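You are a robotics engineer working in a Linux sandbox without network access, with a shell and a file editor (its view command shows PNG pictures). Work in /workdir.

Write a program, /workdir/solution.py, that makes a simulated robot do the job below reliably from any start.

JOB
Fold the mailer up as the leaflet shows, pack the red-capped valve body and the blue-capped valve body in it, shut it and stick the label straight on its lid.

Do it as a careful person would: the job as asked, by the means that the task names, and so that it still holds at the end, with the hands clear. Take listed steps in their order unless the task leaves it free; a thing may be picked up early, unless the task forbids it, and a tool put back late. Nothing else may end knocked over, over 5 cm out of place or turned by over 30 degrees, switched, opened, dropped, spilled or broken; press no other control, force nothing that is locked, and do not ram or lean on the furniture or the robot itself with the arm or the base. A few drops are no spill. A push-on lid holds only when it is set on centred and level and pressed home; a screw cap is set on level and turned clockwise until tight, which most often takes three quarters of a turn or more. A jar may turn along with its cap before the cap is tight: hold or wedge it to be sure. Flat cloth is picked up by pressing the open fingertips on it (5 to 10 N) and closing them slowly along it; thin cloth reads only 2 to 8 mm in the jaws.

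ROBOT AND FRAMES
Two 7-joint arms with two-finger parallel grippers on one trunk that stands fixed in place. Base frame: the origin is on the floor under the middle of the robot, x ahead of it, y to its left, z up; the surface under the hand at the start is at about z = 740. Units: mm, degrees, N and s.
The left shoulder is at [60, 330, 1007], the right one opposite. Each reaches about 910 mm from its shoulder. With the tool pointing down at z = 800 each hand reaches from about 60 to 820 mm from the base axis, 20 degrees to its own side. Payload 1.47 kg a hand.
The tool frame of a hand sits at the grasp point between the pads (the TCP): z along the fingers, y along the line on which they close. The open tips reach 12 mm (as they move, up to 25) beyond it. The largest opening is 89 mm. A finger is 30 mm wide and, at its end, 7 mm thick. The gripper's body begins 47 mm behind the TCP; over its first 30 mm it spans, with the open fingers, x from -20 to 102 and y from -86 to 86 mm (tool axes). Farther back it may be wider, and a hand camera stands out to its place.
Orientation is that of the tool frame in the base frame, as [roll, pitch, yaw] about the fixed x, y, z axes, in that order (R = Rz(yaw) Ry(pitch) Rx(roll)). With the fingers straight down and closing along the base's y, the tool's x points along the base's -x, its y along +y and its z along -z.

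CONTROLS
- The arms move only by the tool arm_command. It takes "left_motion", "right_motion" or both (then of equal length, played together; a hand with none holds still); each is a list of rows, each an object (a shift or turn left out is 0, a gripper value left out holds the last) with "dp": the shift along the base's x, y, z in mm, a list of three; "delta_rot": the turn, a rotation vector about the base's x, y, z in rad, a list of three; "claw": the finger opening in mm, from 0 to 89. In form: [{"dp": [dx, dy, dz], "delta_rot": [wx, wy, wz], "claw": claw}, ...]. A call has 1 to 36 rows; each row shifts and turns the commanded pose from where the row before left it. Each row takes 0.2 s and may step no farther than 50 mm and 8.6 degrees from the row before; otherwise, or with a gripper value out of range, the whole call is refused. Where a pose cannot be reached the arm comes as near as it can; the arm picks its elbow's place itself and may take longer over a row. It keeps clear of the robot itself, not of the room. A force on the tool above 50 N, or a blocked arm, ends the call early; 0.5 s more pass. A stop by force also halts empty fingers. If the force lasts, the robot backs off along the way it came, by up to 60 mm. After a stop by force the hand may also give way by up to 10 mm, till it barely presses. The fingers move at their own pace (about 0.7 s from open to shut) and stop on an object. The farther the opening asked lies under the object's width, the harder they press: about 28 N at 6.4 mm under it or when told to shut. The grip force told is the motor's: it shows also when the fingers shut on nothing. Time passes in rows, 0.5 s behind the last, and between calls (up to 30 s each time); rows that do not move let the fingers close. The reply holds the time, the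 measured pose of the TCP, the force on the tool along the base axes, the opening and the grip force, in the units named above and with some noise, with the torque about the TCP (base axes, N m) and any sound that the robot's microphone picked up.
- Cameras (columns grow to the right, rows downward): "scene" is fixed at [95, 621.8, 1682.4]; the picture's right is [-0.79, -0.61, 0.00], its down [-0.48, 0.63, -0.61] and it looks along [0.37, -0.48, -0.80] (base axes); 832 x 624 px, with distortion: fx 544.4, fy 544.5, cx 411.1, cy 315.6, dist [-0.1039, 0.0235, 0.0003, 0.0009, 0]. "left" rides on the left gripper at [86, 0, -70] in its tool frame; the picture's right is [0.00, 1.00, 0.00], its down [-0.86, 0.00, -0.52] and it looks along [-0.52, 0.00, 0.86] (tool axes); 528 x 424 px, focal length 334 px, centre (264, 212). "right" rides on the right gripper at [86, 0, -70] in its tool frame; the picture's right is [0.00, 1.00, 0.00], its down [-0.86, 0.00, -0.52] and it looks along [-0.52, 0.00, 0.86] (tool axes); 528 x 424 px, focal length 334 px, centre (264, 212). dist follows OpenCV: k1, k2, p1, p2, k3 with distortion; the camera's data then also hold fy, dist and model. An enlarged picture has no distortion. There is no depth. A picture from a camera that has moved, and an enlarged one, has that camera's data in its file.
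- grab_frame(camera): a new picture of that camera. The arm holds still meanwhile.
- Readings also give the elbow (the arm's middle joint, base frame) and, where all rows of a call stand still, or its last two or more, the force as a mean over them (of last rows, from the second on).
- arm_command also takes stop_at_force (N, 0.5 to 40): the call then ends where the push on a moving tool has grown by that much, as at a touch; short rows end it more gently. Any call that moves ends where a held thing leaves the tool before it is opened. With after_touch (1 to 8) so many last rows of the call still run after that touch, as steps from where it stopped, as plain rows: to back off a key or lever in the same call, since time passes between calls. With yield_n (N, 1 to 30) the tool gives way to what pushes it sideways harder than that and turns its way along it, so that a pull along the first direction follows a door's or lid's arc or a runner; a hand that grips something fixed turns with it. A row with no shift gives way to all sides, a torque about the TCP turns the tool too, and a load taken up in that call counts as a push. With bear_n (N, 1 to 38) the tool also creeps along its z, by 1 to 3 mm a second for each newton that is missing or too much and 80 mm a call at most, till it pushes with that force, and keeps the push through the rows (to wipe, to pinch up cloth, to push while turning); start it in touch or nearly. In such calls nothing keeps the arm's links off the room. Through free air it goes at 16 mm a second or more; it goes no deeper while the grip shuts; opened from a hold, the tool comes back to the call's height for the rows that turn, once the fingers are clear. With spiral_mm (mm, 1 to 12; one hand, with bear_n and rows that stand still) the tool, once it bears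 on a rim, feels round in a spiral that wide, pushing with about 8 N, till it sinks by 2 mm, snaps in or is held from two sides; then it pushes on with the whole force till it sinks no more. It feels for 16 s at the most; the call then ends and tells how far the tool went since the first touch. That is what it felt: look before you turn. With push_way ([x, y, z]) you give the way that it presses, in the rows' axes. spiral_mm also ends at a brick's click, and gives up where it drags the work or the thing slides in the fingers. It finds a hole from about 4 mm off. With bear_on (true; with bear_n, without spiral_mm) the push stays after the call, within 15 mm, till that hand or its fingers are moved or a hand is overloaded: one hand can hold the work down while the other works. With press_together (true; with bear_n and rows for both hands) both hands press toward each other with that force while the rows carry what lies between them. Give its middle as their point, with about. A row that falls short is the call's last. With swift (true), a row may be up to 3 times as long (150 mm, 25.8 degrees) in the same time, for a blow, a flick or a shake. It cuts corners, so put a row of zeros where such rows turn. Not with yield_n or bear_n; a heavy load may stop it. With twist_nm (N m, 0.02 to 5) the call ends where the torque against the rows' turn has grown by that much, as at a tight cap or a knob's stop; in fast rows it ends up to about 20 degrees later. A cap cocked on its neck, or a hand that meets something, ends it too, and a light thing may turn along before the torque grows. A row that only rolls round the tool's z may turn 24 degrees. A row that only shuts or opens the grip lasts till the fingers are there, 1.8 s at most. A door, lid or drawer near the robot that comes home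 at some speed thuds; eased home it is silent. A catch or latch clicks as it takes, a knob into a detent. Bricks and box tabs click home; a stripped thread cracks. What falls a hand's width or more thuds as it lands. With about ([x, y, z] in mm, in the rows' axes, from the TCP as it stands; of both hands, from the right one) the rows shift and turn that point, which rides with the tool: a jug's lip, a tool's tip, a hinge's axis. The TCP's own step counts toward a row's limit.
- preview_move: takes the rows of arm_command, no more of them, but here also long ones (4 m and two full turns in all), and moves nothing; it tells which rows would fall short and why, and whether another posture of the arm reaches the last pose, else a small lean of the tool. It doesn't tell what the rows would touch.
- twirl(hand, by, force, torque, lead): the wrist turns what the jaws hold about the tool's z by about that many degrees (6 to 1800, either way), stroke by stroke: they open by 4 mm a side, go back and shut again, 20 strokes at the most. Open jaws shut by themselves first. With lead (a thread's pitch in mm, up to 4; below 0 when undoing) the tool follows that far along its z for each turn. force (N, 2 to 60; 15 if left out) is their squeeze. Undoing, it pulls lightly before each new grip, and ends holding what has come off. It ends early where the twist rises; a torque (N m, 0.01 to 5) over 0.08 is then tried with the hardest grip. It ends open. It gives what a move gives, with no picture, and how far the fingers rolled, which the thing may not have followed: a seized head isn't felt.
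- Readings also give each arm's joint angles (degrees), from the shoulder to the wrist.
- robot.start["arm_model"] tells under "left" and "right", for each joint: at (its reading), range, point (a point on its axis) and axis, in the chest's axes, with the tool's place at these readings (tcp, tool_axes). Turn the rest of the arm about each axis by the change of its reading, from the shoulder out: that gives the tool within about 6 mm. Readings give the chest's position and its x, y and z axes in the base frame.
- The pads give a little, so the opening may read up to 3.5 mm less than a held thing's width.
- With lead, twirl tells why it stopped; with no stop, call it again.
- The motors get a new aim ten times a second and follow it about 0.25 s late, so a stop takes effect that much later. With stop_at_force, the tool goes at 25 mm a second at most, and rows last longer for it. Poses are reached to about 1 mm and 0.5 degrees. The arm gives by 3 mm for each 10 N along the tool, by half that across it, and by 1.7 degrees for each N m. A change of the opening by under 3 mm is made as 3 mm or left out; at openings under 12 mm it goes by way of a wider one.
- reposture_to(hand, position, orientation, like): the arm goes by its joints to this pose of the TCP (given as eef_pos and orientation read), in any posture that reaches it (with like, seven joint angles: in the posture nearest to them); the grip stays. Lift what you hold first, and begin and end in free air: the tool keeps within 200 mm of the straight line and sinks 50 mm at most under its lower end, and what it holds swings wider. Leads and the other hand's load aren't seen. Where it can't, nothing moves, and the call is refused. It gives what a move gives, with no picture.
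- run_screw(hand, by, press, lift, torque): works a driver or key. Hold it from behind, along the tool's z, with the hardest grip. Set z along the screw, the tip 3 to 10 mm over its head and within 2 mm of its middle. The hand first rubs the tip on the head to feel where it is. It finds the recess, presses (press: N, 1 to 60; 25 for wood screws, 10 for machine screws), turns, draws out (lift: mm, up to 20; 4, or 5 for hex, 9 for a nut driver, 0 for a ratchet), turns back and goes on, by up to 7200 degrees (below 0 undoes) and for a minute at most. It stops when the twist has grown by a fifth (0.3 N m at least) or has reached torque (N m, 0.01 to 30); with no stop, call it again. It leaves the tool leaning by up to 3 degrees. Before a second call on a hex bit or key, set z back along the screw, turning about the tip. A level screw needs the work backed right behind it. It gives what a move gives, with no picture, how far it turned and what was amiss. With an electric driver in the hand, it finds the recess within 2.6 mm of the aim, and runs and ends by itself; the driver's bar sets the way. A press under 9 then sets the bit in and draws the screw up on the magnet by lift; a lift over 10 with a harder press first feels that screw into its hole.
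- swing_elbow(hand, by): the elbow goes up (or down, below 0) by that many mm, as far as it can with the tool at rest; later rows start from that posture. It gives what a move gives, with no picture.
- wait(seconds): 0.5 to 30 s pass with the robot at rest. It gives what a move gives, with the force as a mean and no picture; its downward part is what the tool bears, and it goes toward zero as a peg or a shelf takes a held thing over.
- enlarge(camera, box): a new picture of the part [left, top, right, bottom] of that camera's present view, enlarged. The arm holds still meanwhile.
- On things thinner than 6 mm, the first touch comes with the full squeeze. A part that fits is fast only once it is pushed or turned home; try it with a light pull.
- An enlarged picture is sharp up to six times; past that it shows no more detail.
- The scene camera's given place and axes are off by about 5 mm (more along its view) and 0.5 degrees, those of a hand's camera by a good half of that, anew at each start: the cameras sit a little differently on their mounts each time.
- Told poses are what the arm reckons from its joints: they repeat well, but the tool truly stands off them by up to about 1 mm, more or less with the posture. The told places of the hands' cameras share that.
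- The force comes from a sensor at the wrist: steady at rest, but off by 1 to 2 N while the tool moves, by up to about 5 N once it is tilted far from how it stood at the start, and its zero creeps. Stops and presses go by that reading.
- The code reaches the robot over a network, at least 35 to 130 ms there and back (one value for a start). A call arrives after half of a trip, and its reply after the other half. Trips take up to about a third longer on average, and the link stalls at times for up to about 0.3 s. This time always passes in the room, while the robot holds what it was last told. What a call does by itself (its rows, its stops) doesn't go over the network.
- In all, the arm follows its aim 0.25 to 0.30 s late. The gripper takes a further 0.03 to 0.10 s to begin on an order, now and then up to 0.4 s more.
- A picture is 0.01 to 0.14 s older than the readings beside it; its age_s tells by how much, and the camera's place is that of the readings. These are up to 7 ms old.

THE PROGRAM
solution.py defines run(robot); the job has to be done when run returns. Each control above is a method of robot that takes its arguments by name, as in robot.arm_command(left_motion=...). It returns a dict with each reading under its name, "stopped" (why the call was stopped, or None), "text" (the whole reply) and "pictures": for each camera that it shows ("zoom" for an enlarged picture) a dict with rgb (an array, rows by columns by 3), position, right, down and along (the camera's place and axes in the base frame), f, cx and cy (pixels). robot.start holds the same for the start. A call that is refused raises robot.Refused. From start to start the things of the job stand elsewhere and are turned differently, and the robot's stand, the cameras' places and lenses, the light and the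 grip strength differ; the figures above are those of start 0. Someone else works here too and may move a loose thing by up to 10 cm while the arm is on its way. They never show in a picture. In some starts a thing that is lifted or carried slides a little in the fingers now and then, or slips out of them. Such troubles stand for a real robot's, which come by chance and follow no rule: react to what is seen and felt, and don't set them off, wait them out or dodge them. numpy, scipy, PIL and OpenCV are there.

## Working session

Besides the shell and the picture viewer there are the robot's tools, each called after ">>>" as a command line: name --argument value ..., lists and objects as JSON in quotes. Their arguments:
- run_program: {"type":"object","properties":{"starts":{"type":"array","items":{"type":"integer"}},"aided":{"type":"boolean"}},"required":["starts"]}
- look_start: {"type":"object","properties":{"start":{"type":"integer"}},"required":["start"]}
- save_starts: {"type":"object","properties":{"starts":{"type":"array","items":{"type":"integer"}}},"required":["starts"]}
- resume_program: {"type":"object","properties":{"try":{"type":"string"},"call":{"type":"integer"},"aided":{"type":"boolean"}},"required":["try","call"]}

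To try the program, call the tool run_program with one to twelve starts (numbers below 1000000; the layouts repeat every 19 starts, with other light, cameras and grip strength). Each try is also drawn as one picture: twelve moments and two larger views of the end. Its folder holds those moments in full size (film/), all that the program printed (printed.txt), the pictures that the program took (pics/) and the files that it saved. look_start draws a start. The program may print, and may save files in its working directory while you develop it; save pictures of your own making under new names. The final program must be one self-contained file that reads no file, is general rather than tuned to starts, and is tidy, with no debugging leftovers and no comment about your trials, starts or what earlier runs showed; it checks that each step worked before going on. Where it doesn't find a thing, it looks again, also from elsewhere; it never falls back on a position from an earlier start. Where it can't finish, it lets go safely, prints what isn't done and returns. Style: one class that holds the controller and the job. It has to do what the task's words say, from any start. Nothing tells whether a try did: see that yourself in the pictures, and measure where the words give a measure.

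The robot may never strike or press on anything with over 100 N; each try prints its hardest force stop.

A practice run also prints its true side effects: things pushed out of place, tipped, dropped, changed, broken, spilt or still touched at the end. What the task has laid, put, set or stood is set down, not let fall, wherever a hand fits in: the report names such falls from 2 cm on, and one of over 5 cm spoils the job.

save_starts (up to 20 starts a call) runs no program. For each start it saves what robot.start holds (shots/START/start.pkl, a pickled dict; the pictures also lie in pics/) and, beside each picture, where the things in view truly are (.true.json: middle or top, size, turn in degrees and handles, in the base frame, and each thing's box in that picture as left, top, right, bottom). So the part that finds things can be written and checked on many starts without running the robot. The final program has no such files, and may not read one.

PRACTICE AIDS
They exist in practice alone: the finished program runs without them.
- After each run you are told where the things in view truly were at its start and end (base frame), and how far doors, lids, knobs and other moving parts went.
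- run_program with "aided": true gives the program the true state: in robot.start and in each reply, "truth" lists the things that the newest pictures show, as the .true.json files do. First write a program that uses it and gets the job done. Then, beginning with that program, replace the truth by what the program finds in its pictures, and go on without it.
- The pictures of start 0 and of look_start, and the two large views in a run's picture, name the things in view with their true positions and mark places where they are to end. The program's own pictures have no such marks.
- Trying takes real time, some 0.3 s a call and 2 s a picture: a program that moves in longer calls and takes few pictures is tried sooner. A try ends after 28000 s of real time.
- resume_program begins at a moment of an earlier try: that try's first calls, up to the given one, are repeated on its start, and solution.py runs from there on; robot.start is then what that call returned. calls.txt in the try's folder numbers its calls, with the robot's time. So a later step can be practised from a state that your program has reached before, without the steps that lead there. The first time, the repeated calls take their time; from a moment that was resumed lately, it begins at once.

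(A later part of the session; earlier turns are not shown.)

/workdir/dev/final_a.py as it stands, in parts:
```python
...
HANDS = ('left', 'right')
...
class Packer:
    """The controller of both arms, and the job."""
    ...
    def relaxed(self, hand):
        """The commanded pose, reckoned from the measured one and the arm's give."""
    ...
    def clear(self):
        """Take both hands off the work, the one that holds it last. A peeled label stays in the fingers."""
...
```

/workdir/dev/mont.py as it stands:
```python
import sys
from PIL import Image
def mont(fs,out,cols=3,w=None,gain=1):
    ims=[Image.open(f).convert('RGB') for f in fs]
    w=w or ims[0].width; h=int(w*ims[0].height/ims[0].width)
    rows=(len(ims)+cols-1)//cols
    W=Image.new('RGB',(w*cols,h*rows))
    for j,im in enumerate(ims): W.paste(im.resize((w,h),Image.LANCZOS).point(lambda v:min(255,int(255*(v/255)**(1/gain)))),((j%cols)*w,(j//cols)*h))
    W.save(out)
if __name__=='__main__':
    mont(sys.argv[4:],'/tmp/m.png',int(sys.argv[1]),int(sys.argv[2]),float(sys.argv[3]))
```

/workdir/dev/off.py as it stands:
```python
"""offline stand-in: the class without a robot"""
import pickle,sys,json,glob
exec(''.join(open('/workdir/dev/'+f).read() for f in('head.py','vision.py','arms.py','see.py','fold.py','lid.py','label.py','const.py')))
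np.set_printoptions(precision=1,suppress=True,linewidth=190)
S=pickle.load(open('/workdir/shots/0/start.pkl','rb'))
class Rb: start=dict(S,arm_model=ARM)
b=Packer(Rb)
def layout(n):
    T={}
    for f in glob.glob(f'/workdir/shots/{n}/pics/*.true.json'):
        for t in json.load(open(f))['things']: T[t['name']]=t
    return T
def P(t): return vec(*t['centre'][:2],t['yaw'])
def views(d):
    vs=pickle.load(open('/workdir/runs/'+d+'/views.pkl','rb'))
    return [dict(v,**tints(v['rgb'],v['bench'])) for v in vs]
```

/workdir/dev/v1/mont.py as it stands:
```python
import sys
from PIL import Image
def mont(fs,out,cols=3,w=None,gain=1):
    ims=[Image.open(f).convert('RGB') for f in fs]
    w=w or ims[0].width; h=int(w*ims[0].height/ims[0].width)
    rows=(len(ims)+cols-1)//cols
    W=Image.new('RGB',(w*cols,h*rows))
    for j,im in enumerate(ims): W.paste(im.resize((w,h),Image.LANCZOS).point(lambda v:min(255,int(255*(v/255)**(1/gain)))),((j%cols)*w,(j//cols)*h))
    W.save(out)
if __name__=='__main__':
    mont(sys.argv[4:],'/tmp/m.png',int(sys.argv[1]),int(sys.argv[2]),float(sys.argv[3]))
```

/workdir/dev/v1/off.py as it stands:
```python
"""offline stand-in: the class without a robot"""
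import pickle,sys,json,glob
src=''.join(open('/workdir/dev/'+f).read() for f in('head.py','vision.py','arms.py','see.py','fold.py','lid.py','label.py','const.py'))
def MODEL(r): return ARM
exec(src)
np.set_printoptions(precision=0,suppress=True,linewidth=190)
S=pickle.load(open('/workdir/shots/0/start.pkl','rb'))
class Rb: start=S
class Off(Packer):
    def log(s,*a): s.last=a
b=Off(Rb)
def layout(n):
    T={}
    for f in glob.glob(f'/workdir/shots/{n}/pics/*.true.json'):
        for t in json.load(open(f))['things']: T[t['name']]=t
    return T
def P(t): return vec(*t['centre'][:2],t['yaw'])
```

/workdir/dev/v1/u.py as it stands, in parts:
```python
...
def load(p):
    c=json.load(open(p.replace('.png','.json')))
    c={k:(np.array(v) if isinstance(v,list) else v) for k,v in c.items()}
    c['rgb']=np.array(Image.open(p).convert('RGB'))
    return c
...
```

View /workdir/runs/088_start1021/film.png

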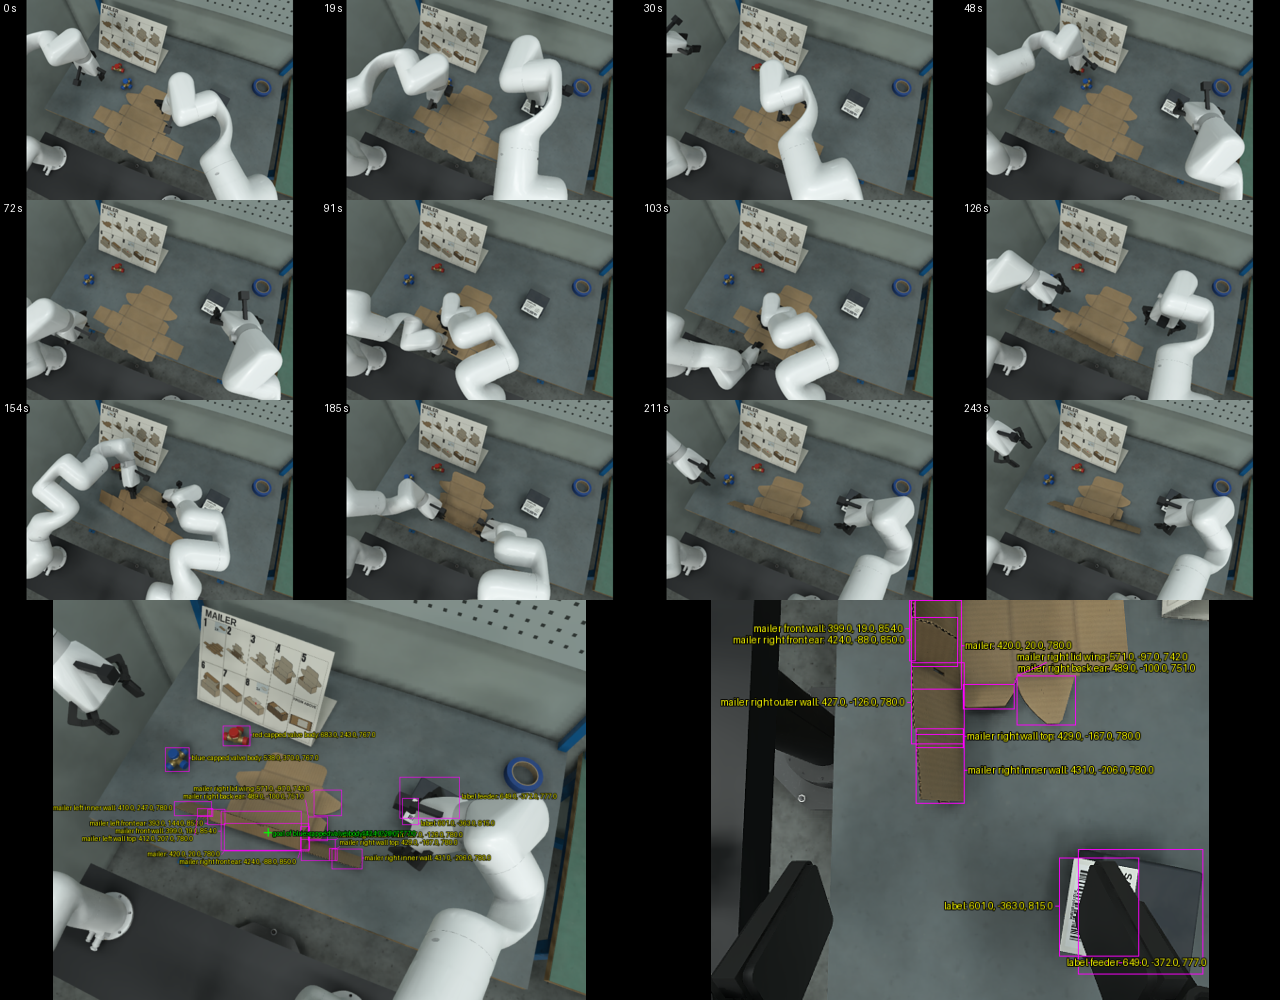

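```bash
cd /workdir && cat > /tmp/t.py <<'E'
from off import *
import os
for d in sorted(glob.glob('runs/08[2347]_start*')):
    try: vs=pickle.load(open(d+'/views.pkl','rb'))
    except Exception: continue
    out=[]; last=None
    for v in vs:
        t=v['T'].get('leaflet')
        if t:
            p=tuple(P(t))
            if last is None or np.abs(np.subtract(p,last)).max()>1.5: out.append('t%d (%d %d %d)'%(v['t'],*p)); last=p
    n=int(d.split('start')[1])
    if len(out)>1: print(d,n%19,out)
E
dev/g /tmp/t.py; ls runs/088_start1020; cat runs/088_start1020/printed.txt
```

```text
runs/082_start22 3 ['t15 (695 448 -94)', 't644 (707 442 -92)']
runs/082_start41 3 ['t5 (695 448 -94)', 't636 (709 439 -91)']
runs/083_start41 3 ['t5 (695 448 -94)', 't629 (713 441 -90)']
runs/087_start51 13 ['t15 (660 463 -84)', 't573 (706 464 -88)']
calls.txt
film
film.png
pics
printed.txt
solution.py
The mailer is folded, packed, shut and labelled.
```

```bash
cd /workdir && ls runs/088_start1021/pics/*.png | xargs -n1 basename | tr '\n' ' '; grep -n grab runs/088_start1021/calls.txt | tail -12; python3 dev/mont.py 3 430 1.2 $(ls runs/088_start1021/pics/*.png | tail -10 | head -6)
```

```text
000_left.png 000_right.png 000_scene.png 005_left.png 010_right.png 013_left.png 019_left.png 023_left.png 027_right.png 032_right.png 036_right.png 042_left.png 044_left.png 052_left.png 062_left.png 063_right.png 091_left.png 097_left.png 108_right.png 126_right.png 132_right.png 147_right.png 155_left.png 159_left.png 163_left.png 169_left.png 174_left.png 177_left.png 73:73 122.8 s grab_frame
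78:78 126.8 s grab_frame
88:88 139.9 s grab_frame
103:103 170.8 s grab_frame
108:108 177.3 s grab_frame
121:121 205.2 s grab_frame
128:128 216.5 s grab_frame
132:132 221.4 s grab_frame
135:135 225.1 s grab_frame
141:141 232.7 s grab_frame
145:145 236.9 s grab_frame
148:148 240.2 s grab_frame
```

View /tmp/m.png

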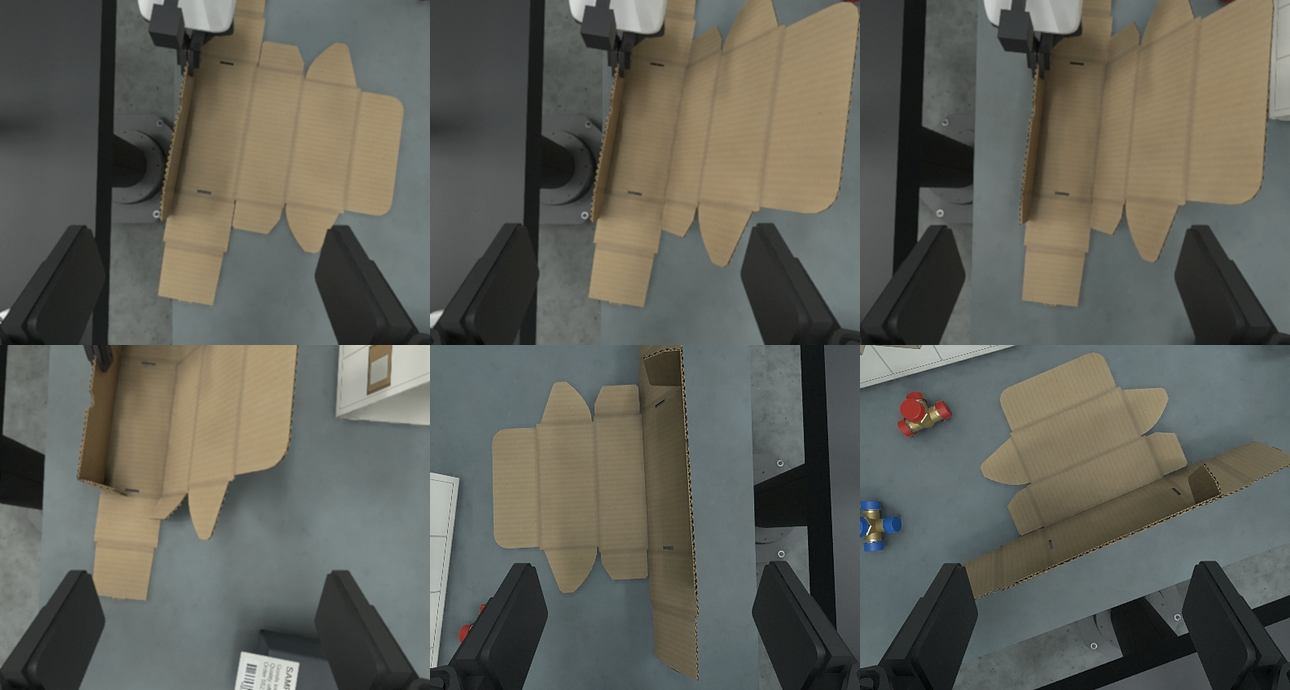

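```bash
cd /workdir && cat > dev/e9.py <<'E'


def run(robot):
    b = Dev(robot)
    m = b.T.get('mailer')['centre']
    b.go(0, 3 if m[1] > 60 and m[0] < 400 else 4 if m[0] < 400 else 13)
E
dev/b e9.py; python3 dev/mont.py 4 320 1.2 $(ls runs/088_start1015/pics/*.png | tail -24 | head -12)
```

```text
(no output)
```

View /tmp/m.png

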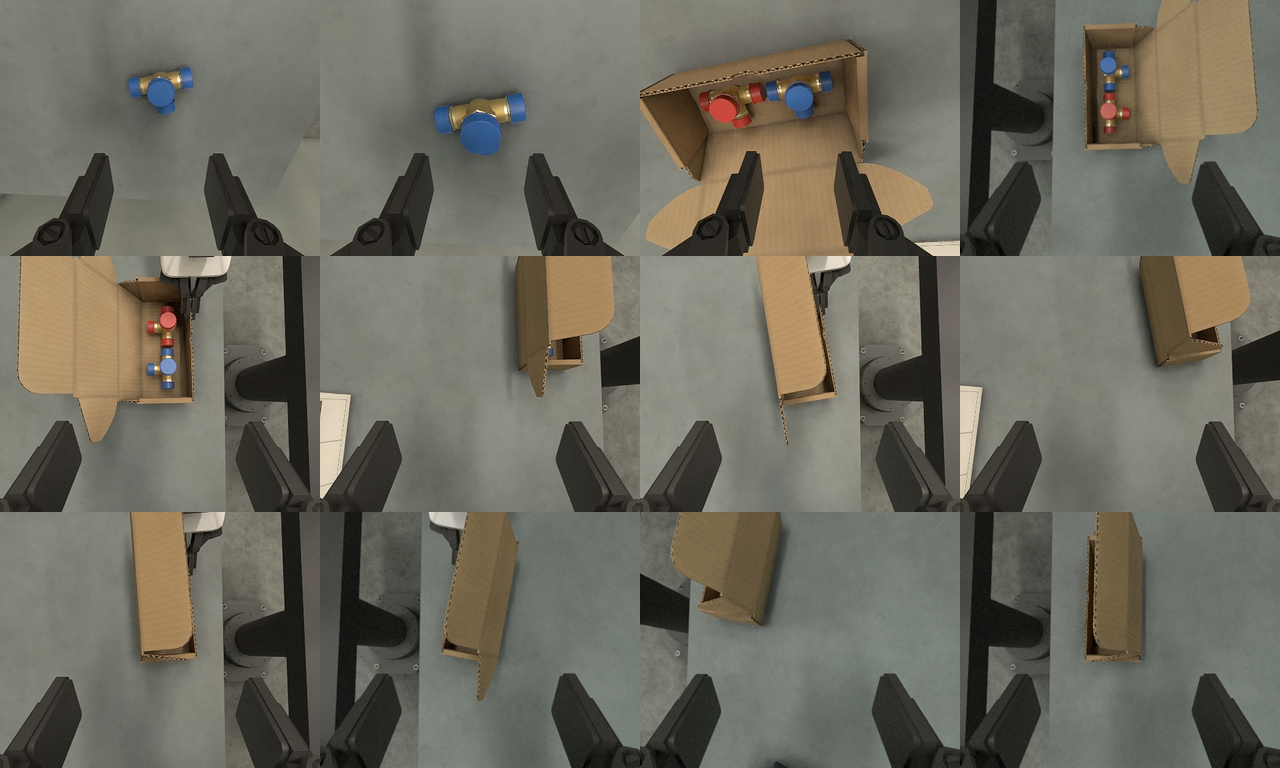

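>>> run_program --starts '[1012,1015,1021]' --aided true

```text
start 1012: the program ran to its end; ended at 171 s after 115 calls; force stops 0; side effects: none; picture: runs/089_start1012/film.png
truly, at the start (base frame, mm): mailer middle [356.0, 68.0, 741.0], turned -89.0 degrees; red-capped valve body middle [571.0, 237.0, 767.0], turned -21.0 degrees; mailer inside top [360.0, 68.0, 743.0], turned -89.0 degrees; blue-capped valve body middle [387.0, 412.0, 767.0], turned 19.0 degrees; label middle [602.0, -321.0, 815.0], turned -58.0 degrees; mailer right back ear middle [440.0, -56.0, 741.0], turned to 0.0 degrees (shut 90.0, open 0.0); mailer right lid wing middle [523.0, -53.0, 741.0], turned to 0.0 degrees (shut 90.0, open 0.0); mailer right outer wall middle [358.0, -78.0, 741.0], turned to -0.0 degrees (shut 90.0, open 0.0); mailer back wall middle [440.0, 69.0, 741.0], turned to -0.0 degrees (shut 90.0, open 0.0); mailer right wall top middle [359.0, -119.0, 741.0], turned to 0.0 degrees (shut 90.0, open 0.0); mailer lid middle [522.0, 71.0, 741.0], turned to -0.0 degrees (shut 90.0, open 0.0); mailer right inner wall middle [360.0, -159.0, 741.0], turned to 0.0 degrees (shut 90.0, open 0.0); mailer left wall top middle [353.0, 255.0, 741.0], turned to 0.0 degrees (shut 90.0, open 0.0); mailer left outer wall middle [353.0, 214.0, 741.0], turned to -0.0 degrees (shut 90.0, open 0.0); mailer left inner wall middle [352.0, 295.0, 741.0], turned to 0.0 degrees (shut 90.0, open 0.0); mailer left back ear middle [436.0, 195.0, 741.0], turned to 0.0 degrees (shut 90.0, open 0.0)
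truly, at the end (base frame, mm): mailer middle [347.0, 67.0, 741.0], turned -89.0 degrees; red-capped valve body middle [596.0, 390.0, 767.0], turned -21.0 degrees; mailer inside top [351.0, 67.0, 743.0], turned -89.0 degrees; blue-capped valve body middle [387.0, 412.0, 767.0], turned 19.0 degrees; label middle [602.0, -321.0, 815.0], turned -58.0 degrees; mailer left inner wall middle [342.0, 293.0, 742.0], turned to -0.0 degrees (shut 90.0, open 0.0); mailer left wall top middle [343.0, 253.0, 742.0], turned to -0.0 degrees (shut 90.0, open 0.0); mailer left front ear middle [278.0, 190.0, 772.0], turned to 0.1 degrees (shut 90.0, open 0.0); mailer left outer wall middle [344.0, 213.0, 742.0], turned to 0.0 degrees (shut 90.0, open 0.0); mailer left back ear middle [427.0, 194.0, 742.0], turned to 0.0 degrees (shut 90.0, open 0.0); mailer right inner wall middle [353.0, -160.0, 742.0], turned to -0.0 degrees (shut 90.0, open 0.0); mailer left lid wing middle [509.0, 195.0, 742.0], turned to 0.1 degrees (shut 90.0, open 0.0); mailer right wall top middle [352.0, -120.0, 742.0], turned to -0.0 degrees (shut 90.0, open 0.0); label feeder middle [643.0, -296.0, 777.0], turned -58.0 degrees; mailer front wall middle [281.0, 65.0, 773.0], turned to 57.2 degrees (shut 90.0, open 0.0); mailer right outer wall middle [351.0, -79.0, 742.0], turned to 0.0 degrees (shut 90.0, open 0.0)
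truly, parts that move: mailer right back ear turns from 90 (shut) to 0 (open) degrees: 0 at the start, 0 to 0 on the way, 0 at the end; mailer right lid wing turns from 90 (shut) to 0 (open) degrees: 0 at the start, 0 to 0 on the way, 0 at the end; mailer right outer wall turns from 90 (shut) to 0 (open) degrees: -0 at the start, -0 to -0 on the way, 0 at the end; mailer back wall turns from 90 (shut) to 0 (open) degrees: -0 at the start, -0 to -0 on the way, 0 at the end; mailer right wall top turns from 90 (shut) to 0 (open) degrees: 0 at the start, 0 to 0 on the way, -0 at the end; mailer lid turns from 90 (shut) to 0 (open) degrees: -0 at the start, -0 to -0 on the way, -0 at the end; mailer right inner wall turns from 90 (shut) to 0 (open) degrees: 0 at the start, 0 to 0 on the way, -0 at the end; mailer left wall top turns from 90 (shut) to 0 (open) degrees: 0 at the start, 0 to 0 on the way, -0 at the end
Trouble in raising the back wall: an arm does not reach.
Trouble in raising the back wall: an arm does not reach.
Trouble in raising the back wall: an arm does not reach.
NOT DONE raising the back wall

start 1015: the program ran to its end; ended at 614 s after 349 calls; force stops 0; side effects: none; picture: runs/089_start1015/film.png
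truly, at the start (base frame, mm): mailer middle [550.0, -41.0, 741.0], turned -106.0 degrees; red-capped valve body middle [695.0, 268.0, 767.0], turned 90.0 degrees; mailer inside top [554.0, -42.0, 743.0], turned -106.0 degrees; blue-capped valve body middle [555.0, 371.0, 767.0], turned -166.0 degrees; label middle [487.0, -457.0, 815.0], turned -119.0 degrees; mailer right front ear middle [437.0, -139.0, 741.0], turned to -0.0 degrees (shut 90.0, open 0.0); mailer right wall top middle [499.0, -221.0, 741.0], turned to 0.0 degrees (shut 90.0, open 0.0); mailer right outer wall middle [510.0, -181.0, 741.0], turned to -0.0 degrees (shut 90.0, open 0.0); mailer right inner wall middle [489.0, -259.0, 741.0], turned to 0.0 degrees (shut 90.0, open 0.0); mailer left front ear middle [504.0, 102.0, 741.0], turned to -0.0 degrees (shut 90.0, open 0.0); mailer left inner wall middle [611.0, 178.0, 741.0], turned to 0.0 degrees (shut 90.0, open 0.0); mailer left wall top middle [600.0, 139.0, 741.0], turned to 0.0 degrees (shut 90.0, open 0.0); mailer left outer wall middle [589.0, 100.0, 741.0], turned to -0.0 degrees (shut 90.0, open 0.0); mailer right back ear middle [595.0, -184.0, 741.0], turned to 0.0 degrees (shut 90.0, open 0.0); mailer front wall middle [469.0, -18.0, 741.0], turned to -0.0 degrees (shut 90.0, open 0.0); mailer left back ear middle [663.0, 58.0, 741.0], turned to 0.0 degrees (shut 90.0, open 0.0)
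truly, at the end (base frame, mm): mailer middle [459.0, -14.0, 741.0], turned -89.0 degrees; blue-capped valve body middle [465.0, 29.0, 770.0], turned 92.0 degrees; label middle [487.0, -457.0, 815.0], turned -119.0 degrees; mailer right wall top middle [461.0, -120.0, 817.0], turned to 81.5 degrees (shut 90.0, open 0.0); mailer right lid wing middle [464.0, -110.0, 788.0], turned to 92.0 degrees (shut 90.0, open 0.0); mailer right outer wall middle [461.0, -123.0, 779.0], turned to 89.7 degrees (shut 90.0, open 0.0); mailer right inner wall middle [461.0, -116.0, 781.0], turned to 97.9 degrees (shut 90.0, open 0.0); mailer left wall top middle [457.0, 91.0, 817.0], turned to 81.9 degrees (shut 90.0, open 0.0); mailer lid middle [459.0, -14.0, 815.0], turned to 91.5 degrees (shut 90.0, open 0.0); mailer back wall middle [505.0, -13.0, 779.0], turned to 91.0 degrees (shut 90.0, open 0.0); mailer left outer wall middle [457.0, 94.0, 779.0], turned to 89.7 degrees (shut 90.0, open 0.0); mailer left lid wing middle [460.0, 82.0, 788.0], turned to 91.3 degrees (shut 90.0, open 0.0); mailer left inner wall middle [457.0, 87.0, 781.0], turned to 97.5 degrees (shut 90.0, open 0.0); mailer tuck flap middle [415.0, -15.0, 778.0], turned to 88.2 degrees (shut 90.0, open 0.0); mailer front wall middle [412.0, -15.0, 779.0], turned to 89.3 degrees (shut 90.0, open 0.0); label feeder middle [529.0, -480.0, 777.0], turned -119.0 degrees
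truly, parts that move: mailer right front ear turns from 90 (shut) to 0 (open) degrees: -0 at the start, -0 to 151.1 on the way, 89.4 at the end; mailer right wall top turns from 90 (shut) to 0 (open) degrees: 0 at the start, 0 to 100.5 on the way, 81.5 at the end; mailer right outer wall turns from 90 (shut) to 0 (open) degrees: -0 at the start, -0.4 to 90.3 on the way, 89.7 at the end; mailer right inner wall turns from 90 (shut) to 0 (open) degrees: 0 at the start, -0.1 to 109.4 on the way, 97.9 at the end; mailer left front ear turns from 90 (shut) to 0 (open) degrees: -0 at the start, -0 to 148.7 on the way, 89.4 at the end; mailer left inner wall turns from 90 (shut) to 0 (open) degrees: 0 at the start, 0 to 109.5 on the way, 97.5 at the end; mailer left wall top turns from 90 (shut) to 0 (open) degrees: 0 at the start, -0.1 to 99.4 on the way, 81.9 at the end; mailer left outer wall turns from 90 (shut) to 0 (open) degrees: -0 at the start, -0.1 to 90.3 on the way, 89.7 at the end

start 1021: the program ran to its end; ended at 207 s after 129 calls; force stops 0; side effects: fo box front is still touched; picture: runs/089_start1021/film.png
truly, at the start (base frame, mm): mailer middle [355.0, -22.0, 741.0], turned -95.0 degrees; red-capped valve body middle [683.0, 243.0, 767.0], turned 95.0 degrees; mailer inside top [359.0, -22.0, 743.0], turned -95.0 degrees; blue-capped valve body middle [594.0, 139.0, 767.0], turned -16.0 degrees; label middle [601.0, -363.0, 815.0], turned -101.0 degrees; mailer left inner wall middle [376.0, 204.0, 741.0], turned to 0.0 degrees (shut 90.0, open 0.0); mailer left wall top middle [372.0, 165.0, 741.0], turned to 0.0 degrees (shut 90.0, open 0.0); mailer left back ear middle [448.0, 96.0, 741.0], turned to 0.0 degrees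 (shut 90.0, open 0.0); mailer left lid wing middle [530.0, 87.0, 741.0], turned to 0.0 degrees (shut 90.0, open 0.0); mailer left outer wall middle [368.0, 124.0, 741.0], turned to -0.0 degrees (shut 90.0, open 0.0); mailer right back ear middle [425.0, -154.0, 741.0], turned to 0.0 degrees (shut 90.0, open 0.0); mailer right wall top middle [338.0, -208.0, 741.0], turned to 0.0 degrees (shut 90.0, open 0.0); mailer right outer wall middle [342.0, -167.0, 741.0], turned to -0.0 degrees (shut 90.0, open 0.0); mailer right lid wing middle [508.0, -160.0, 741.0], turned to 0.0 degrees (shut 90.0, open 0.0); mailer right inner wall middle [334.0, -247.0, 741.0], turned to 0.0 degrees (shut 90.0, open 0.0); mailer back wall middle [439.0, -29.0, 741.0], turned to -0.0 degrees (shut 90.0, open 0.0)
truly, at the end (base frame, mm): mailer middle [429.0, 2.0, 741.0], turned -96.0 degrees; red-capped valve body middle [683.0, 243.0, 767.0], turned 95.0 degrees; mailer inside top [433.0, 2.0, 743.0], turned -96.0 degrees; blue-capped valve body middle [541.0, 370.0, 767.0], turned -16.0 degrees; label middle [601.0, -363.0, 815.0], turned -101.0 degrees; mailer left front ear middle [396.0, 132.0, 777.0], turned to 0.2 degrees (shut 90.0, open 0.0); mailer front wall middle [383.0, 7.0, 779.0], turned to 89.7 degrees (shut 90.0, open 0.0); mailer left outer wall middle [445.0, 147.0, 742.0], turned to 0.1 degrees (shut 90.0, open 0.0); mailer left back ear middle [511.0, 119.0, 770.0], turned to 0.1 degrees (shut 90.0, open 0.0); mailer left wall top middle [449.0, 188.0, 742.0], turned to -0.1 degrees (shut 90.0, open 0.0); mailer back wall middle [498.0, -5.0, 771.0], turned to 52.6 degrees (shut 90.0, open 0.0); mailer left lid wing middle [560.0, 113.0, 835.0], turned to 0.1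 degrees (shut 90.0, open 0.0); mailer left inner wall middle [454.0, 228.0, 742.0], turned to -0.1 degrees (shut 90.0, open 0.0); mailer lid middle [548.0, -11.0, 837.0], turned to 0.2 degrees (shut 90.0, open 0.0); mailer right front ear middle [391.0, -102.0, 777.0], turned to 80.5 degrees (shut 90.0, open 0.0); mailer right lid wing middle [533.0, -134.0, 835.0], turned to 0.2 degrees (shut 90.0, open 0.0)
truly, parts that move: mailer left inner wall turns from 90 (shut) to 0 (open) degrees: 0 at the start, -0.1 to 0 on the way, -0.1 at the end; mailer left wall top turns from 90 (shut) to 0 (open) degrees: 0 at the start, -0.1 to 0 on the way, -0.1 at the end; mailer left back ear turns from 90 (shut) to 0 (open) degrees: 0 at the start, 0 to 0.1 on the way, 0.1 at the end; mailer left lid wing turns from 90 (shut) to 0 (open) degrees: 0 at the start, 0 to 0.1 on the way, 0.1 at the end; mailer left outer wall turns from 90 (shut) to 0 (open) degrees: -0 at the start, -0.2 to 0.5 on the way, 0.1 at the end; mailer right back ear turns from 90 (shut) to 0 (open) degrees: 0 at the start, 0 to 63.8 on the way, 28.1 at the end; mailer right wall top turns from 90 (shut) to 0 (open) degrees: 0 at the start, 0 to 0 on the way, -0 at the end; mailer right outer wall turns from 90 (shut) to 0 (open) degrees: -0 at the start, -0.4 to 0.1 on the way, 0 at the end
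```

```bash
cd /workdir && W=220 N=16 dev/ps 1012 2 2; echo; W=170 dev/ps 1021 2 3; echo; W=150 dev/ps 1015 12 12
```

```text
126 #### 2 raising the back wall
130 fit card [347.6 66.2 -88.7] 0.78 true [347. 67. -89.]
130 route back wall [345. 47.1 -100. ]
135 ! left hand out of reach, approached as far as the arm can: row 1 (row 1: the arm would meet the robot's body; short by 23.0 mm and 0.0 degrees)
136 . take_wall l [-94.9 -64.7 133.1] F [0 0 0] w 72.0 g 0
136 RETRY an arm does not reach
136 347,67,741/-89/0 fw=57
144 fit card [347.5 66.2 -88.8] 0.8 true [347. 67. -89.]
144 route back wall [345. 47.1 -100. ]
149 ! left hand out of reach, approached as far as the arm can: row 1 (row 1: the arm would meet the robot's body; short by 24.0 mm and 0.0 degrees)
150 . take_wall l [-94.9 -64.8 133.9] F [0 0 0] w 72.0 g 0
150 RETRY an arm does not reach
150 347,67,741/-89/0 fw=57
160 fit card [347.7 66.4 -88.7] 0.78 true [347. 67. -89.]
160 route back wall [345. 47.1 -100. ]
164 ! left hand out of reach, approached as far as the arm can: row 1 (row 1: the arm would meet the robot's body; short by 23.0 mm and 0.0 degrees)

122 #### 2 raising the back wall
126 fit card [347.2 -21.8 -94.6] 0.79 true [348. -23. -95.]
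126 route back wall [345. 0. -100.]
133 . take_wall l [-59.7 -54. 44.2] F [-1 0 0] w 20.4 g 0
134 . take_wall l [-57.4 -50.2 51. ] F [0 4 9] w 3.1 g 25
136 . take_wall l [-60.2 -47.4 52.1] F [1 2 6] w 3.1 g 26
137 . slide l [-84.7 -45.4 52. ] F [4 0 11] w 3.1 g 25
139 fit card [346.5 0.4 -99.8] 0.76 true [346. 0. -100.]
139 preview every row is in reach
146 . back_wall l [-60.2 -48.6 51.9] F [1 0 10] w 3.1 g 25 r [55.6 250.6 17.9] F [0 0 -1] w 0.0 g 22
148 . press l [-60.3 -48.9 51.9] F [0 1 10] w 3.1 g 25 r [52.8 246. 3.4] F [9 -5 30] w 0.0 g 23
154 . back_wall l [-62.5 137. 114.5] F [2 2 9] w 3.1 g 25 r [52.4 246.9 3.3] F [8 -4 30] w 0.0 g 22
160 . back_wall l [-62.7 49. 140. ] F [-3 0 2] w 3.1 g 25 r [52. 246.9 3.3] F [8 -3 29] w 0.0 g 23
162 . back_wall r [185.4 241.6 138.1] F [0 0 0] w 0.0 g 23
167 . back_wall l [-59.6 -45.5 51.4] F [0 -2 10] w 3.1 g 25
170 fit card [349.6 0.6 -99.3] 0.51 true [349. -1. -99.]
170 lean 60
170 end 349,-1,741/-99/0 bw=60 fw=90
171 #### 3 folding the right ears
173 route sides [430. 3.2 -96. ]
175 . slide l [-71.8 25.9 51.4] F [1 -3 8] w 2.9 g 25
179 fit card [428.9 2.8 -96.4] 0.5 true [428. 2. -96.]
187 . ears l [-60.4 -46.9 51.2] F [-1 -1 7] w 2.9 g 25 r [130.7 -0.8 16.9] F [2 0 -1] w 39.6 g 0
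191 . ears l [-60.4 -47.2 51.2] F [-2 0 7] w 3.1 g 25 r [130.3 1.1 16.8] F [1 1 0] w 39.6 g 1
194 . ears l [-63.8 -46. 51.2] F [-8 0 8] w 3.1 g 24 r [137.4 3.7 19.2] F [6 2 1] w 44.4 g 0
196 . ears l [-60.5 -48.3 51.1] F [-3 -2 10] w 3.1 g 25 r [80. 1.9 21.7] F [0 2 0] w 36.5 g 0
202 . ears l [-59.7 -47.8 51. ] F [-1 0 6] w 3.1 g 25 r [190.4 1.4 129.1] F [-1 0 0] w 19.9 g 0
207 stands_out right False
207 end 429,2,741/-96/0 bw=53 fw=90 rfe=80

571 #### 12 shutting the lid
578 fit card [460.1 -12. -88.7] 0.67 true [459. -15. -89.]
586 . shut r [0.8 32.3 171.5] F [0 -1 2] w 47.3 g 1
587 . shut r [0.5 31. 155. ] F [1 -2 5] w 29.9 g 4
587 ! stopped in row 4 (right hand): the held thing left the tool; the commanded pose is now the measured one
590 . shut r [0.2 10.4 145.2] F [1 0 5] w 29.2 g 1
591 . shut r [-0.9 -10.1 122.8] F [1 -1 5] w 37.6 g 3
593 . shut r [-0.8 -24.4 102.8] F [0 -1 4] w 38.1 g 4
595 . shut r [-0.6 -43.2 98.6] F [0 0 3] w 62.1 g 1
597 . shut r [-0.4 -47.4 78.9] F [-1 -1 2] w 62.1 g 0
599 . shut r [-0.6 -43.3 72.6] F [1 3 9] w 63.6 g 4
606 . shut r [-0.1 -48.1 125.7] F [0 0 -1] w 61.5 g 0
613 stands_out right False
613 end 459,-14,741/-89/0 bw=91 fw=89 liw=98 llw=91 lwt=82 l=92 riw=98 rlw=92 rwt=82 tf=88 label 487,-457,815/-119/0
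```

```bash
cd /workdir && awk '$2>570 && $2<660' runs/088_start1015/calls.txt | awk '{printf "%s:%s:%s ", $1,$2,substr($4,1,4)}'; echo;  awk '$2>570' runs/089_start1015/calls.txt | awk '{printf "%s:%s:%s ", $1,$2,substr($4,1,4)}'; python3 dev/mont.py 3 430 1.2 $(ls runs/088_start1015/pics/*.png | tail -13 | head -6)
```

```text
312:570.7:arm_ 313:572.2:repo 314:573.2:arm_ 315:575.6:arm_ 316:577.0:arm_ 317:578.8:arm_ 318:580.5:arm_ 319:582.3:arm_ 320:585.0:arm_ 321:586.7:arm_ 322:588.7:arm_ 323:591.5:arm_ 324:593.2:repo 325:594.0:arm_ 326:594.0:grab 327:595.3:arm_ 328:598.1:repo 329:598.9:arm_ 330:599.0:grab 331:601.3:repo 332:602.3:arm_ 333:604.7:arm_ 334:605.9:arm_ 335:607.7:arm_ 336:609.5:arm_ 337:611.8:arm_ 338:614.1:arm_ 339:615.9:arm_ 340:618.1:arm_ 341:622.6:wait 342:624.3:arm_ 343:625.1:arm_ 344:627.9:arm_ 345:629.5:repo 346:630.8:arm_ 347:630.9:grab 348:632.0:arm_ 349:633.3:repo 350:634.1:arm_ 351:634.2:grab 352:637.4:repo 353:638.7:arm_ 354:638.7:grab 355:642.3:repo 356:644.1:arm_ 357:646.8:arm_ 358:648.2:arm_ 359:649.6:arm_ 360:649.6:prev 361:652.8:arm_ 362:652.9:grab 363:654.9:arm_ 364:656.7:arm_ 365:658.3:arm_ 
324:570.8:wait 325:572.8:arm_ 326:575.3:arm_ 327:576.4:arm_ 328:577.7:repo 329:578.4:arm_ 330:578.5:grab 331:579.8:arm_ 332:582.1:repo 333:583.1:arm_ 334:585.5:arm_ 335:586.6:arm_ 336:588.5:arm_ 337:589.6:arm_ 338:591.4:arm_ 339:593.0:arm_ 340:595.4:arm_ 341:596.6:arm_ 342:598.8:arm_ 343:603.3:wait 344:606.1:arm_ 345:609.6:arm_ 346:612.1:repo 347:613.4:arm_ 348:613.4:grab 349:613.5:grab 
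```

View /tmp/m.png

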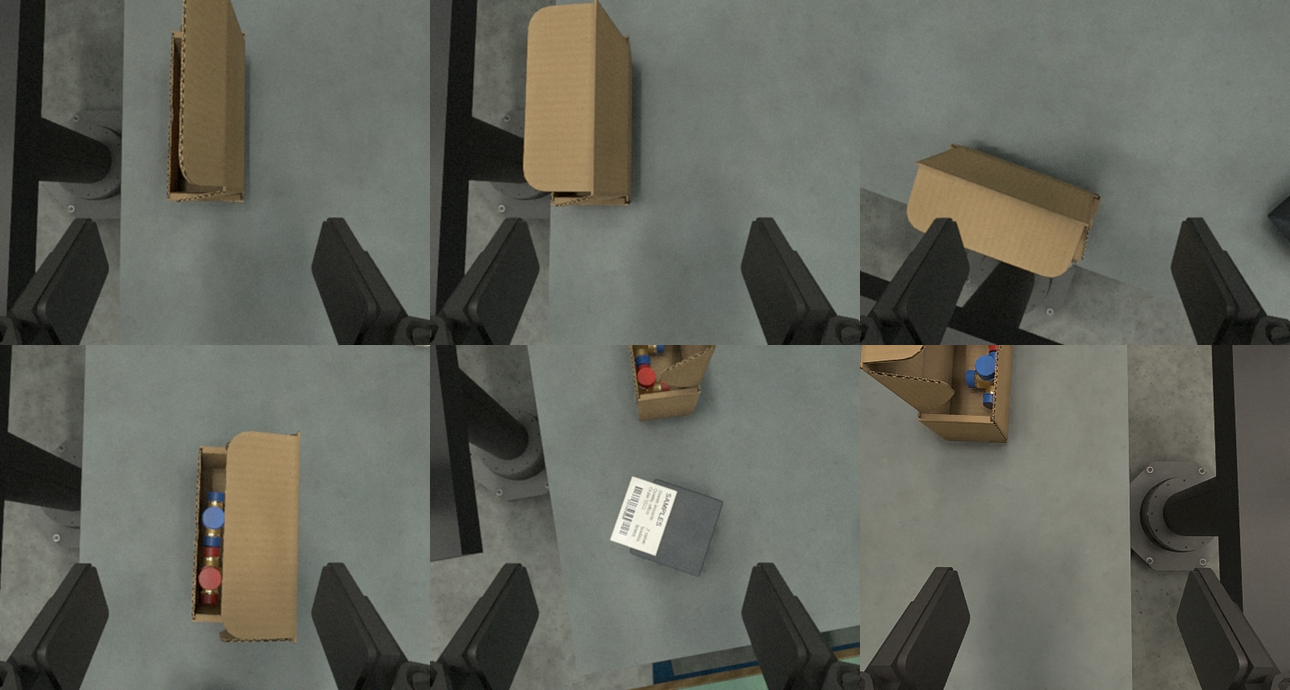

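```bash
cd /workdir && sed -n '305,313p' runs/088_start1015/calls.txt; cat > dev/x7.py <<'E'
_shut = Packer.shut
def shut(self):
    self.held.clear()
    self.aim = {h: self.relaxed(h) for h in HANDS}
    _shut(self)
Dev.shut = shut
Dev.attempt = lambda self, what, step, *a: step(*a) or True
Dev.focus = (0, 0, 80)
E
V="shut+" dev/rs 089 1015 12 13 x7.py
```

```text
305 561.6 s arm_command
306 563.8 s arm_command
307 566.3 s arm_command
308 567.3 s arm_command
309 568.6 s reposture_to
310 569.4 s arm_command
311 569.5 s grab_frame
312 570.7 s arm_command
313 572.2 s reposture_to
resume at call 323
```

>>> resume_program --try "088_start1015" --call 308 --aided true

```text
start 1015: the program ran to its end; ended at 605 s after 32 calls; force stops 0; side effects: none; picture: runs/090_start1015/film.png
truly, at the start (base frame, mm): mailer middle [550.0, -41.0, 741.0], turned -106.0 degrees; red-capped valve body middle [695.0, 268.0, 767.0], turned 90.0 degrees; mailer inside top [554.0, -42.0, 743.0], turned -106.0 degrees; blue-capped valve body middle [555.0, 371.0, 767.0], turned -166.0 degrees; label middle [487.0, -457.0, 815.0], turned -119.0 degrees; mailer right front ear middle [437.0, -139.0, 741.0], turned to -0.0 degrees (shut 90.0, open 0.0); mailer right wall top middle [499.0, -221.0, 741.0], turned to 0.0 degrees (shut 90.0, open 0.0); mailer right outer wall middle [510.0, -181.0, 741.0], turned to -0.0 degrees (shut 90.0, open 0.0); mailer right inner wall middle [489.0, -259.0, 741.0], turned to 0.0 degrees (shut 90.0, open 0.0); mailer left front ear middle [504.0, 102.0, 741.0], turned to -0.0 degrees (shut 90.0, open 0.0); mailer left inner wall middle [611.0, 178.0, 741.0], turned to 0.0 degrees (shut 90.0, open 0.0); mailer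 left wall top middle [600.0, 139.0, 741.0], turned to 0.0 degrees (shut 90.0, open 0.0); mailer left outer wall middle [589.0, 100.0, 741.0], turned to -0.0 degrees (shut 90.0, open 0.0); mailer right back ear middle [595.0, -184.0, 741.0], turned to 0.0 degrees (shut 90.0, open 0.0); mailer front wall middle [469.0, -18.0, 741.0], turned to -0.0 degrees (shut 90.0, open 0.0); mailer left back ear middle [663.0, 58.0, 741.0], turned to 0.0 degrees (shut 90.0, open 0.0)
truly, at the end (base frame, mm): mailer middle [629.0, -191.0, 741.0], turned -94.0 degrees; red-capped valve body middle [620.0, -239.0, 770.0], turned 85.0 degrees; mailer inside top [633.0, -192.0, 743.0], turned -94.0 degrees; blue-capped valve body middle [649.0, -150.0, 770.0], turned 94.0 degrees; label middle [487.0, -457.0, 815.0], turned -119.0 degrees; mailer tuck flap middle [647.0, -193.0, 913.0], turned to 81.1 degrees (shut 90.0, open 0.0); mailer lid middle [679.0, -195.0, 861.0], turned to -1.3 degrees (shut 90.0, open 0.0); mailer right lid wing middle [646.0, -294.0, 861.0], turned to 81.6 degrees (shut 90.0, open 0.0); mailer left lid wing middle [658.0, -98.0, 861.0], turned to 93.2 degrees (shut 90.0, open 0.0); mailer right wall top middle [623.0, -296.0, 816.0], turned to 94.4 degrees (shut 90.0, open 0.0); mailer left wall top middle [636.0, -86.0, 817.0], turned to 85.9 degrees (shut 90.0, open 0.0); mailer front wall middle [582.0, -188.0, 779.0], turned to 88.9 degrees (shut 90.0, open 0.0); mailer back wall middle [676.0, -194.0, 779.0], turned to 89.0 degrees (shut 90.0, open 0.0); mailer right inner wall middle [623.0, -293.0, 779.0], turned to 85.0 degrees (shut 90.0, open 0.0); mailer right front ear middle [596.0, -294.0, 778.0], turned to 89.4 degrees (shut 90.0, open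 0.0); mailer right outer wall middle [622.0, -300.0, 779.0], turned to 89.6 degrees (shut 90.0, open 0.0)
truly, parts that move: mailer right front ear turns from 90 (shut) to 0 (open) degrees: -0 at the start, -0 to 150.7 on the way, 89.4 at the end; mailer right wall top turns from 90 (shut) to 0 (open) degrees: 0 at the start, 0 to 100.1 on the way, 94.4 at the end; mailer right outer wall turns from 90 (shut) to 0 (open) degrees: -0 at the start, -0.3 to 90.3 on the way, 89.6 at the end; mailer right inner wall turns from 90 (shut) to 0 (open) degrees: 0 at the start, 0 to 109.3 on the way, 85 at the end; mailer left front ear turns from 90 (shut) to 0 (open) degrees: -0 at the start, -0 to 147.6 on the way, 89.4 at the end; mailer left inner wall turns from 90 (shut) to 0 (open) degrees: 0 at the start, 0 to 109.8 on the way, 93.5 at the end; mailer left wall top turns from 90 (shut) to 0 (open) degrees: 0 at the start, 0 to 100.4 on the way, 85.9 at the end; mailer left outer wall turns from 90 (shut) to 0 (open) degrees: -0 at the start, -0.1 to 90.4 on the way, 89.6 at the end
```

```bash
cd /workdir && W=170 dev/ps 1015 12 12; d=$(ls -d runs/*_start1015 | tail -1); python3 dev/mont.py 4 320 1.3 $(ls $d/pics/*zoom.png | head -8)
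```

```text
568 #### 12 shutting the lid
571 fit card [465.2 -12.6 -91.1] 0.67 true [464. -15. -91.]
577 . shut r [-0.4 33.2 172.6] F [0 0 3] w 46.8 g 0
577 464,-15,741/-91/0 bw=89 fw=90 liw=93 llw=94 lwt=86 l=20 riw=85 rlw=79 rwt=95 tf=32
578 . shut r [-1.1 31.7 157.5] F [-1 0 8] w 30.4 g 1
578 464,-15,741/-91/0 bw=89 fw=90 liw=93 llw=94 lwt=86 l=20 riw=84 rlw=79 rwt=95 tf=38
580 . shut r [-0.8 9.6 144.1] F [-1 3 6] w 32.0 g 0
580 464,-15,744/-91/3 bw=90 fw=90 liw=93 llw=94 lwt=86 l=20 riw=84 rlw=79 rwt=96 tf=67
582 . shut r [-1.3 -4.8 134.6] F [4 6 23] w 45.6 g 14
582 463,-15,748/-91/8 bw=90 fw=90 liw=93 llw=94 lwt=86 l=20 riw=83 rlw=79 rwt=96 tf=90
584 . shut r [-2.3 -26.5 113.4] F [3 3 33] w 57.6 g 13
584 459,-15,760/-91/23 bw=90 fw=90 liw=93 llw=94 lwt=86 l=20 rlw=79 rwt=96 tf=124
586 . shut r [3.8 -46.5 96.8] F [2 2 15] w 68.9 g 8
586 407,-20,741/-90/0 bw=91 fw=89 liw=93 llw=94 lwt=86 l=16 rlw=79 rwt=95 tf=141
588 . shut r [2. -43.7 94.4] F [13 -3 36] w 66.5 g 8
588 405,-18,741/-90/0 bw=88 fw=89 liw=93 llw=94 lwt=86 l=21 rlw=79 rwt=95 tf=146
588 ! stopped in row 8 (right hand): the held thing left the tool; the commanded pose is now the measured one
592 . shut r [-2.7 -41. 93.5] F [3 -6 22] w 62.1 g 1
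592 409,-13,742/-92/0 bw=89 fw=89 liw=94 llw=94 lwt=86 l=20 rlw=80 rwt=95 tf=130
598 . shut r [0.7 -43. 122. ] F [0 -1 -3] w 62.7 g 3
598 409,-15,743/-92/1 bw=89 fw=89 liw=94 llw=94 lwt=86 l=5 riw=85 rlw=81 rwt=95 tf=119
603 ! heard: thud, thud
605 stands_out right False
605 end 629,-191,741/-94/0 bw=89 fw=89 llw=93 lwt=86 l=-1 riw=85 rlw=82 rwt=94 tf=81 label 487,-457,815/-119/0
```

View /tmp/m.png

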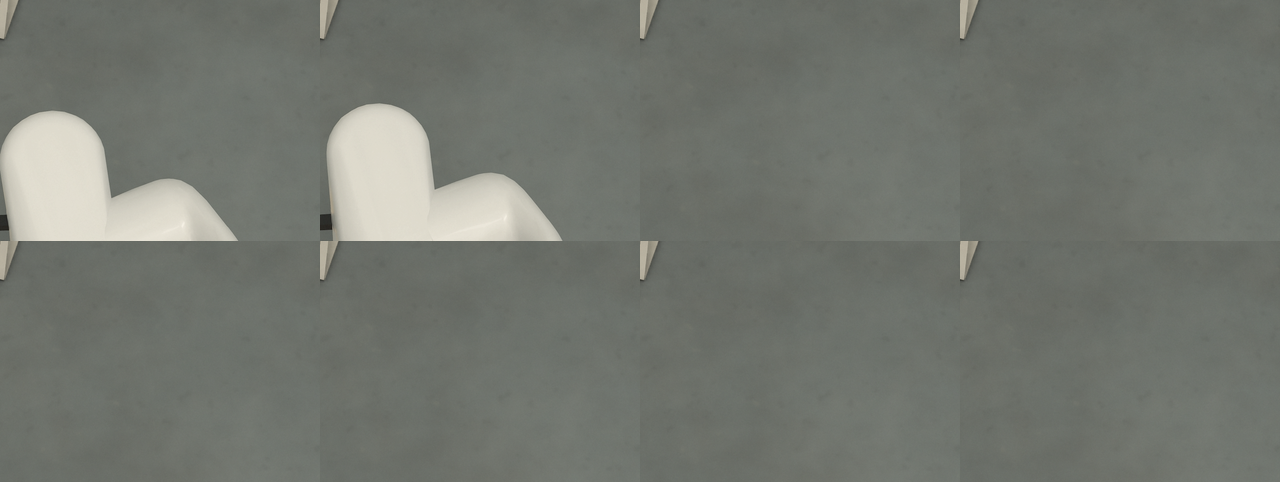

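```bash
cd /workdir && awk '$1>=268 && $1<=308' runs/088_start1015/calls.txt | awk '{printf "%s:%s:%s ", $1,$2,substr($4,1,4)}'; echo; W=170 dev/ps 1015 11 11 089; for f in runs/087_start*/log.txt; do awk '$2=="####"{k=$3} k==11&&$2=="end"' $f | grep -oE "(llw|rlw|l|tf)=[-0-9]+" | tr '\n' ' '; echo; done
```

```text
268:492.0:arm_ 269:496.6:wait 270:499.9:arm_ 271:501.9:arm_ 272:503.6:repo 273:504.4:arm_ 274:504.4:grab 275:505.5:arm_ 276:506.7:arm_ 277:508.7:repo 278:510.2:arm_ 279:510.3:grab 280:511.6:arm_ 281:515.9:repo 282:517.3:arm_ 283:519.3:arm_ 284:520.6:arm_ 285:521.4:arm_ 286:523.4:arm_ 287:525.6:arm_ 288:526.9:arm_ 289:529.9:repo 290:531.2:arm_ 291:531.3:grab 292:532.6:arm_ 293:535.7:repo 294:536.8:arm_ 295:541.2:arm_ 296:543.2:arm_ 297:545.2:arm_ 298:546.5:arm_ 299:551.1:wait 300:554.5:arm_ 301:556.2:arm_ 302:558.5:repo 303:560.1:arm_ 304:560.1:grab 305:561.6:arm_ 306:563.8:arm_ 307:566.3:arm_ 308:567.3:arm_ 
514 #### 11 folding the right wing
518 fit card [456. -26.2 -85.3] 0.56 true [455. -26. -85.]
518 route right wing [457. -17.6 -101. ]
528 . take_wall l [-47.9 -46.7 53.9] F [-1 0 1] w 19.6 g 0
530 . take_wall l [-48.3 -46.7 54.5] F [-1 0 1] w 2.7 g 23
530 . take_wall l [-48.2 -46.6 54.5] F [-3 -1 1] w 2.7 g 23
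536 . slide l [-66.9 -30.7 54.6] F [0 -1 2] w 2.7 g 23
540 fit card [457.2 -15.8 -100.8] 0.55 true [456. -18. -101.]
550 . wing r [127.8 72.5 120.3] F [0 1 -1] w 59.7 g 0
551 . wing r [112.2 32.2 119.8] F [0 2 -1] w 59.7 g 0
553 . wing r [54.7 26.6 120.2] F [0 0 -1] w 49.6 g 0
554 . wing r [55. 37.2 119.8] F [0 0 -1] w 21.2 g 0
562 . wing r [198.8 17.4 199.6] F [0 1 -1] w 88.7 g 0
568 stands_out right False
568 route label [460. -12. -88.]
570 . slide l [-39.1 -53.6 54.4] F [0 -1 1] w 2.7 g 24
570 end 459,-15,741/-89/0 bw=90 fw=90 liw=98 llw=108 lwt=82 l=-1 riw=98 rlw=92 rwt=81 tf=52
llw=110 rlw=91 tf=52 
llw=110 l=1 rlw=92 tf=50 
llw=109 rlw=91 tf=51 
llw=110 tf=51 
llw=108 l=-1 rlw=92 tf=52 
llw=109 l=1 rlw=92 tf=52 
llw=111 l=5 tf=55 
llw=108 l=-1 rlw=91 tf=51 
```

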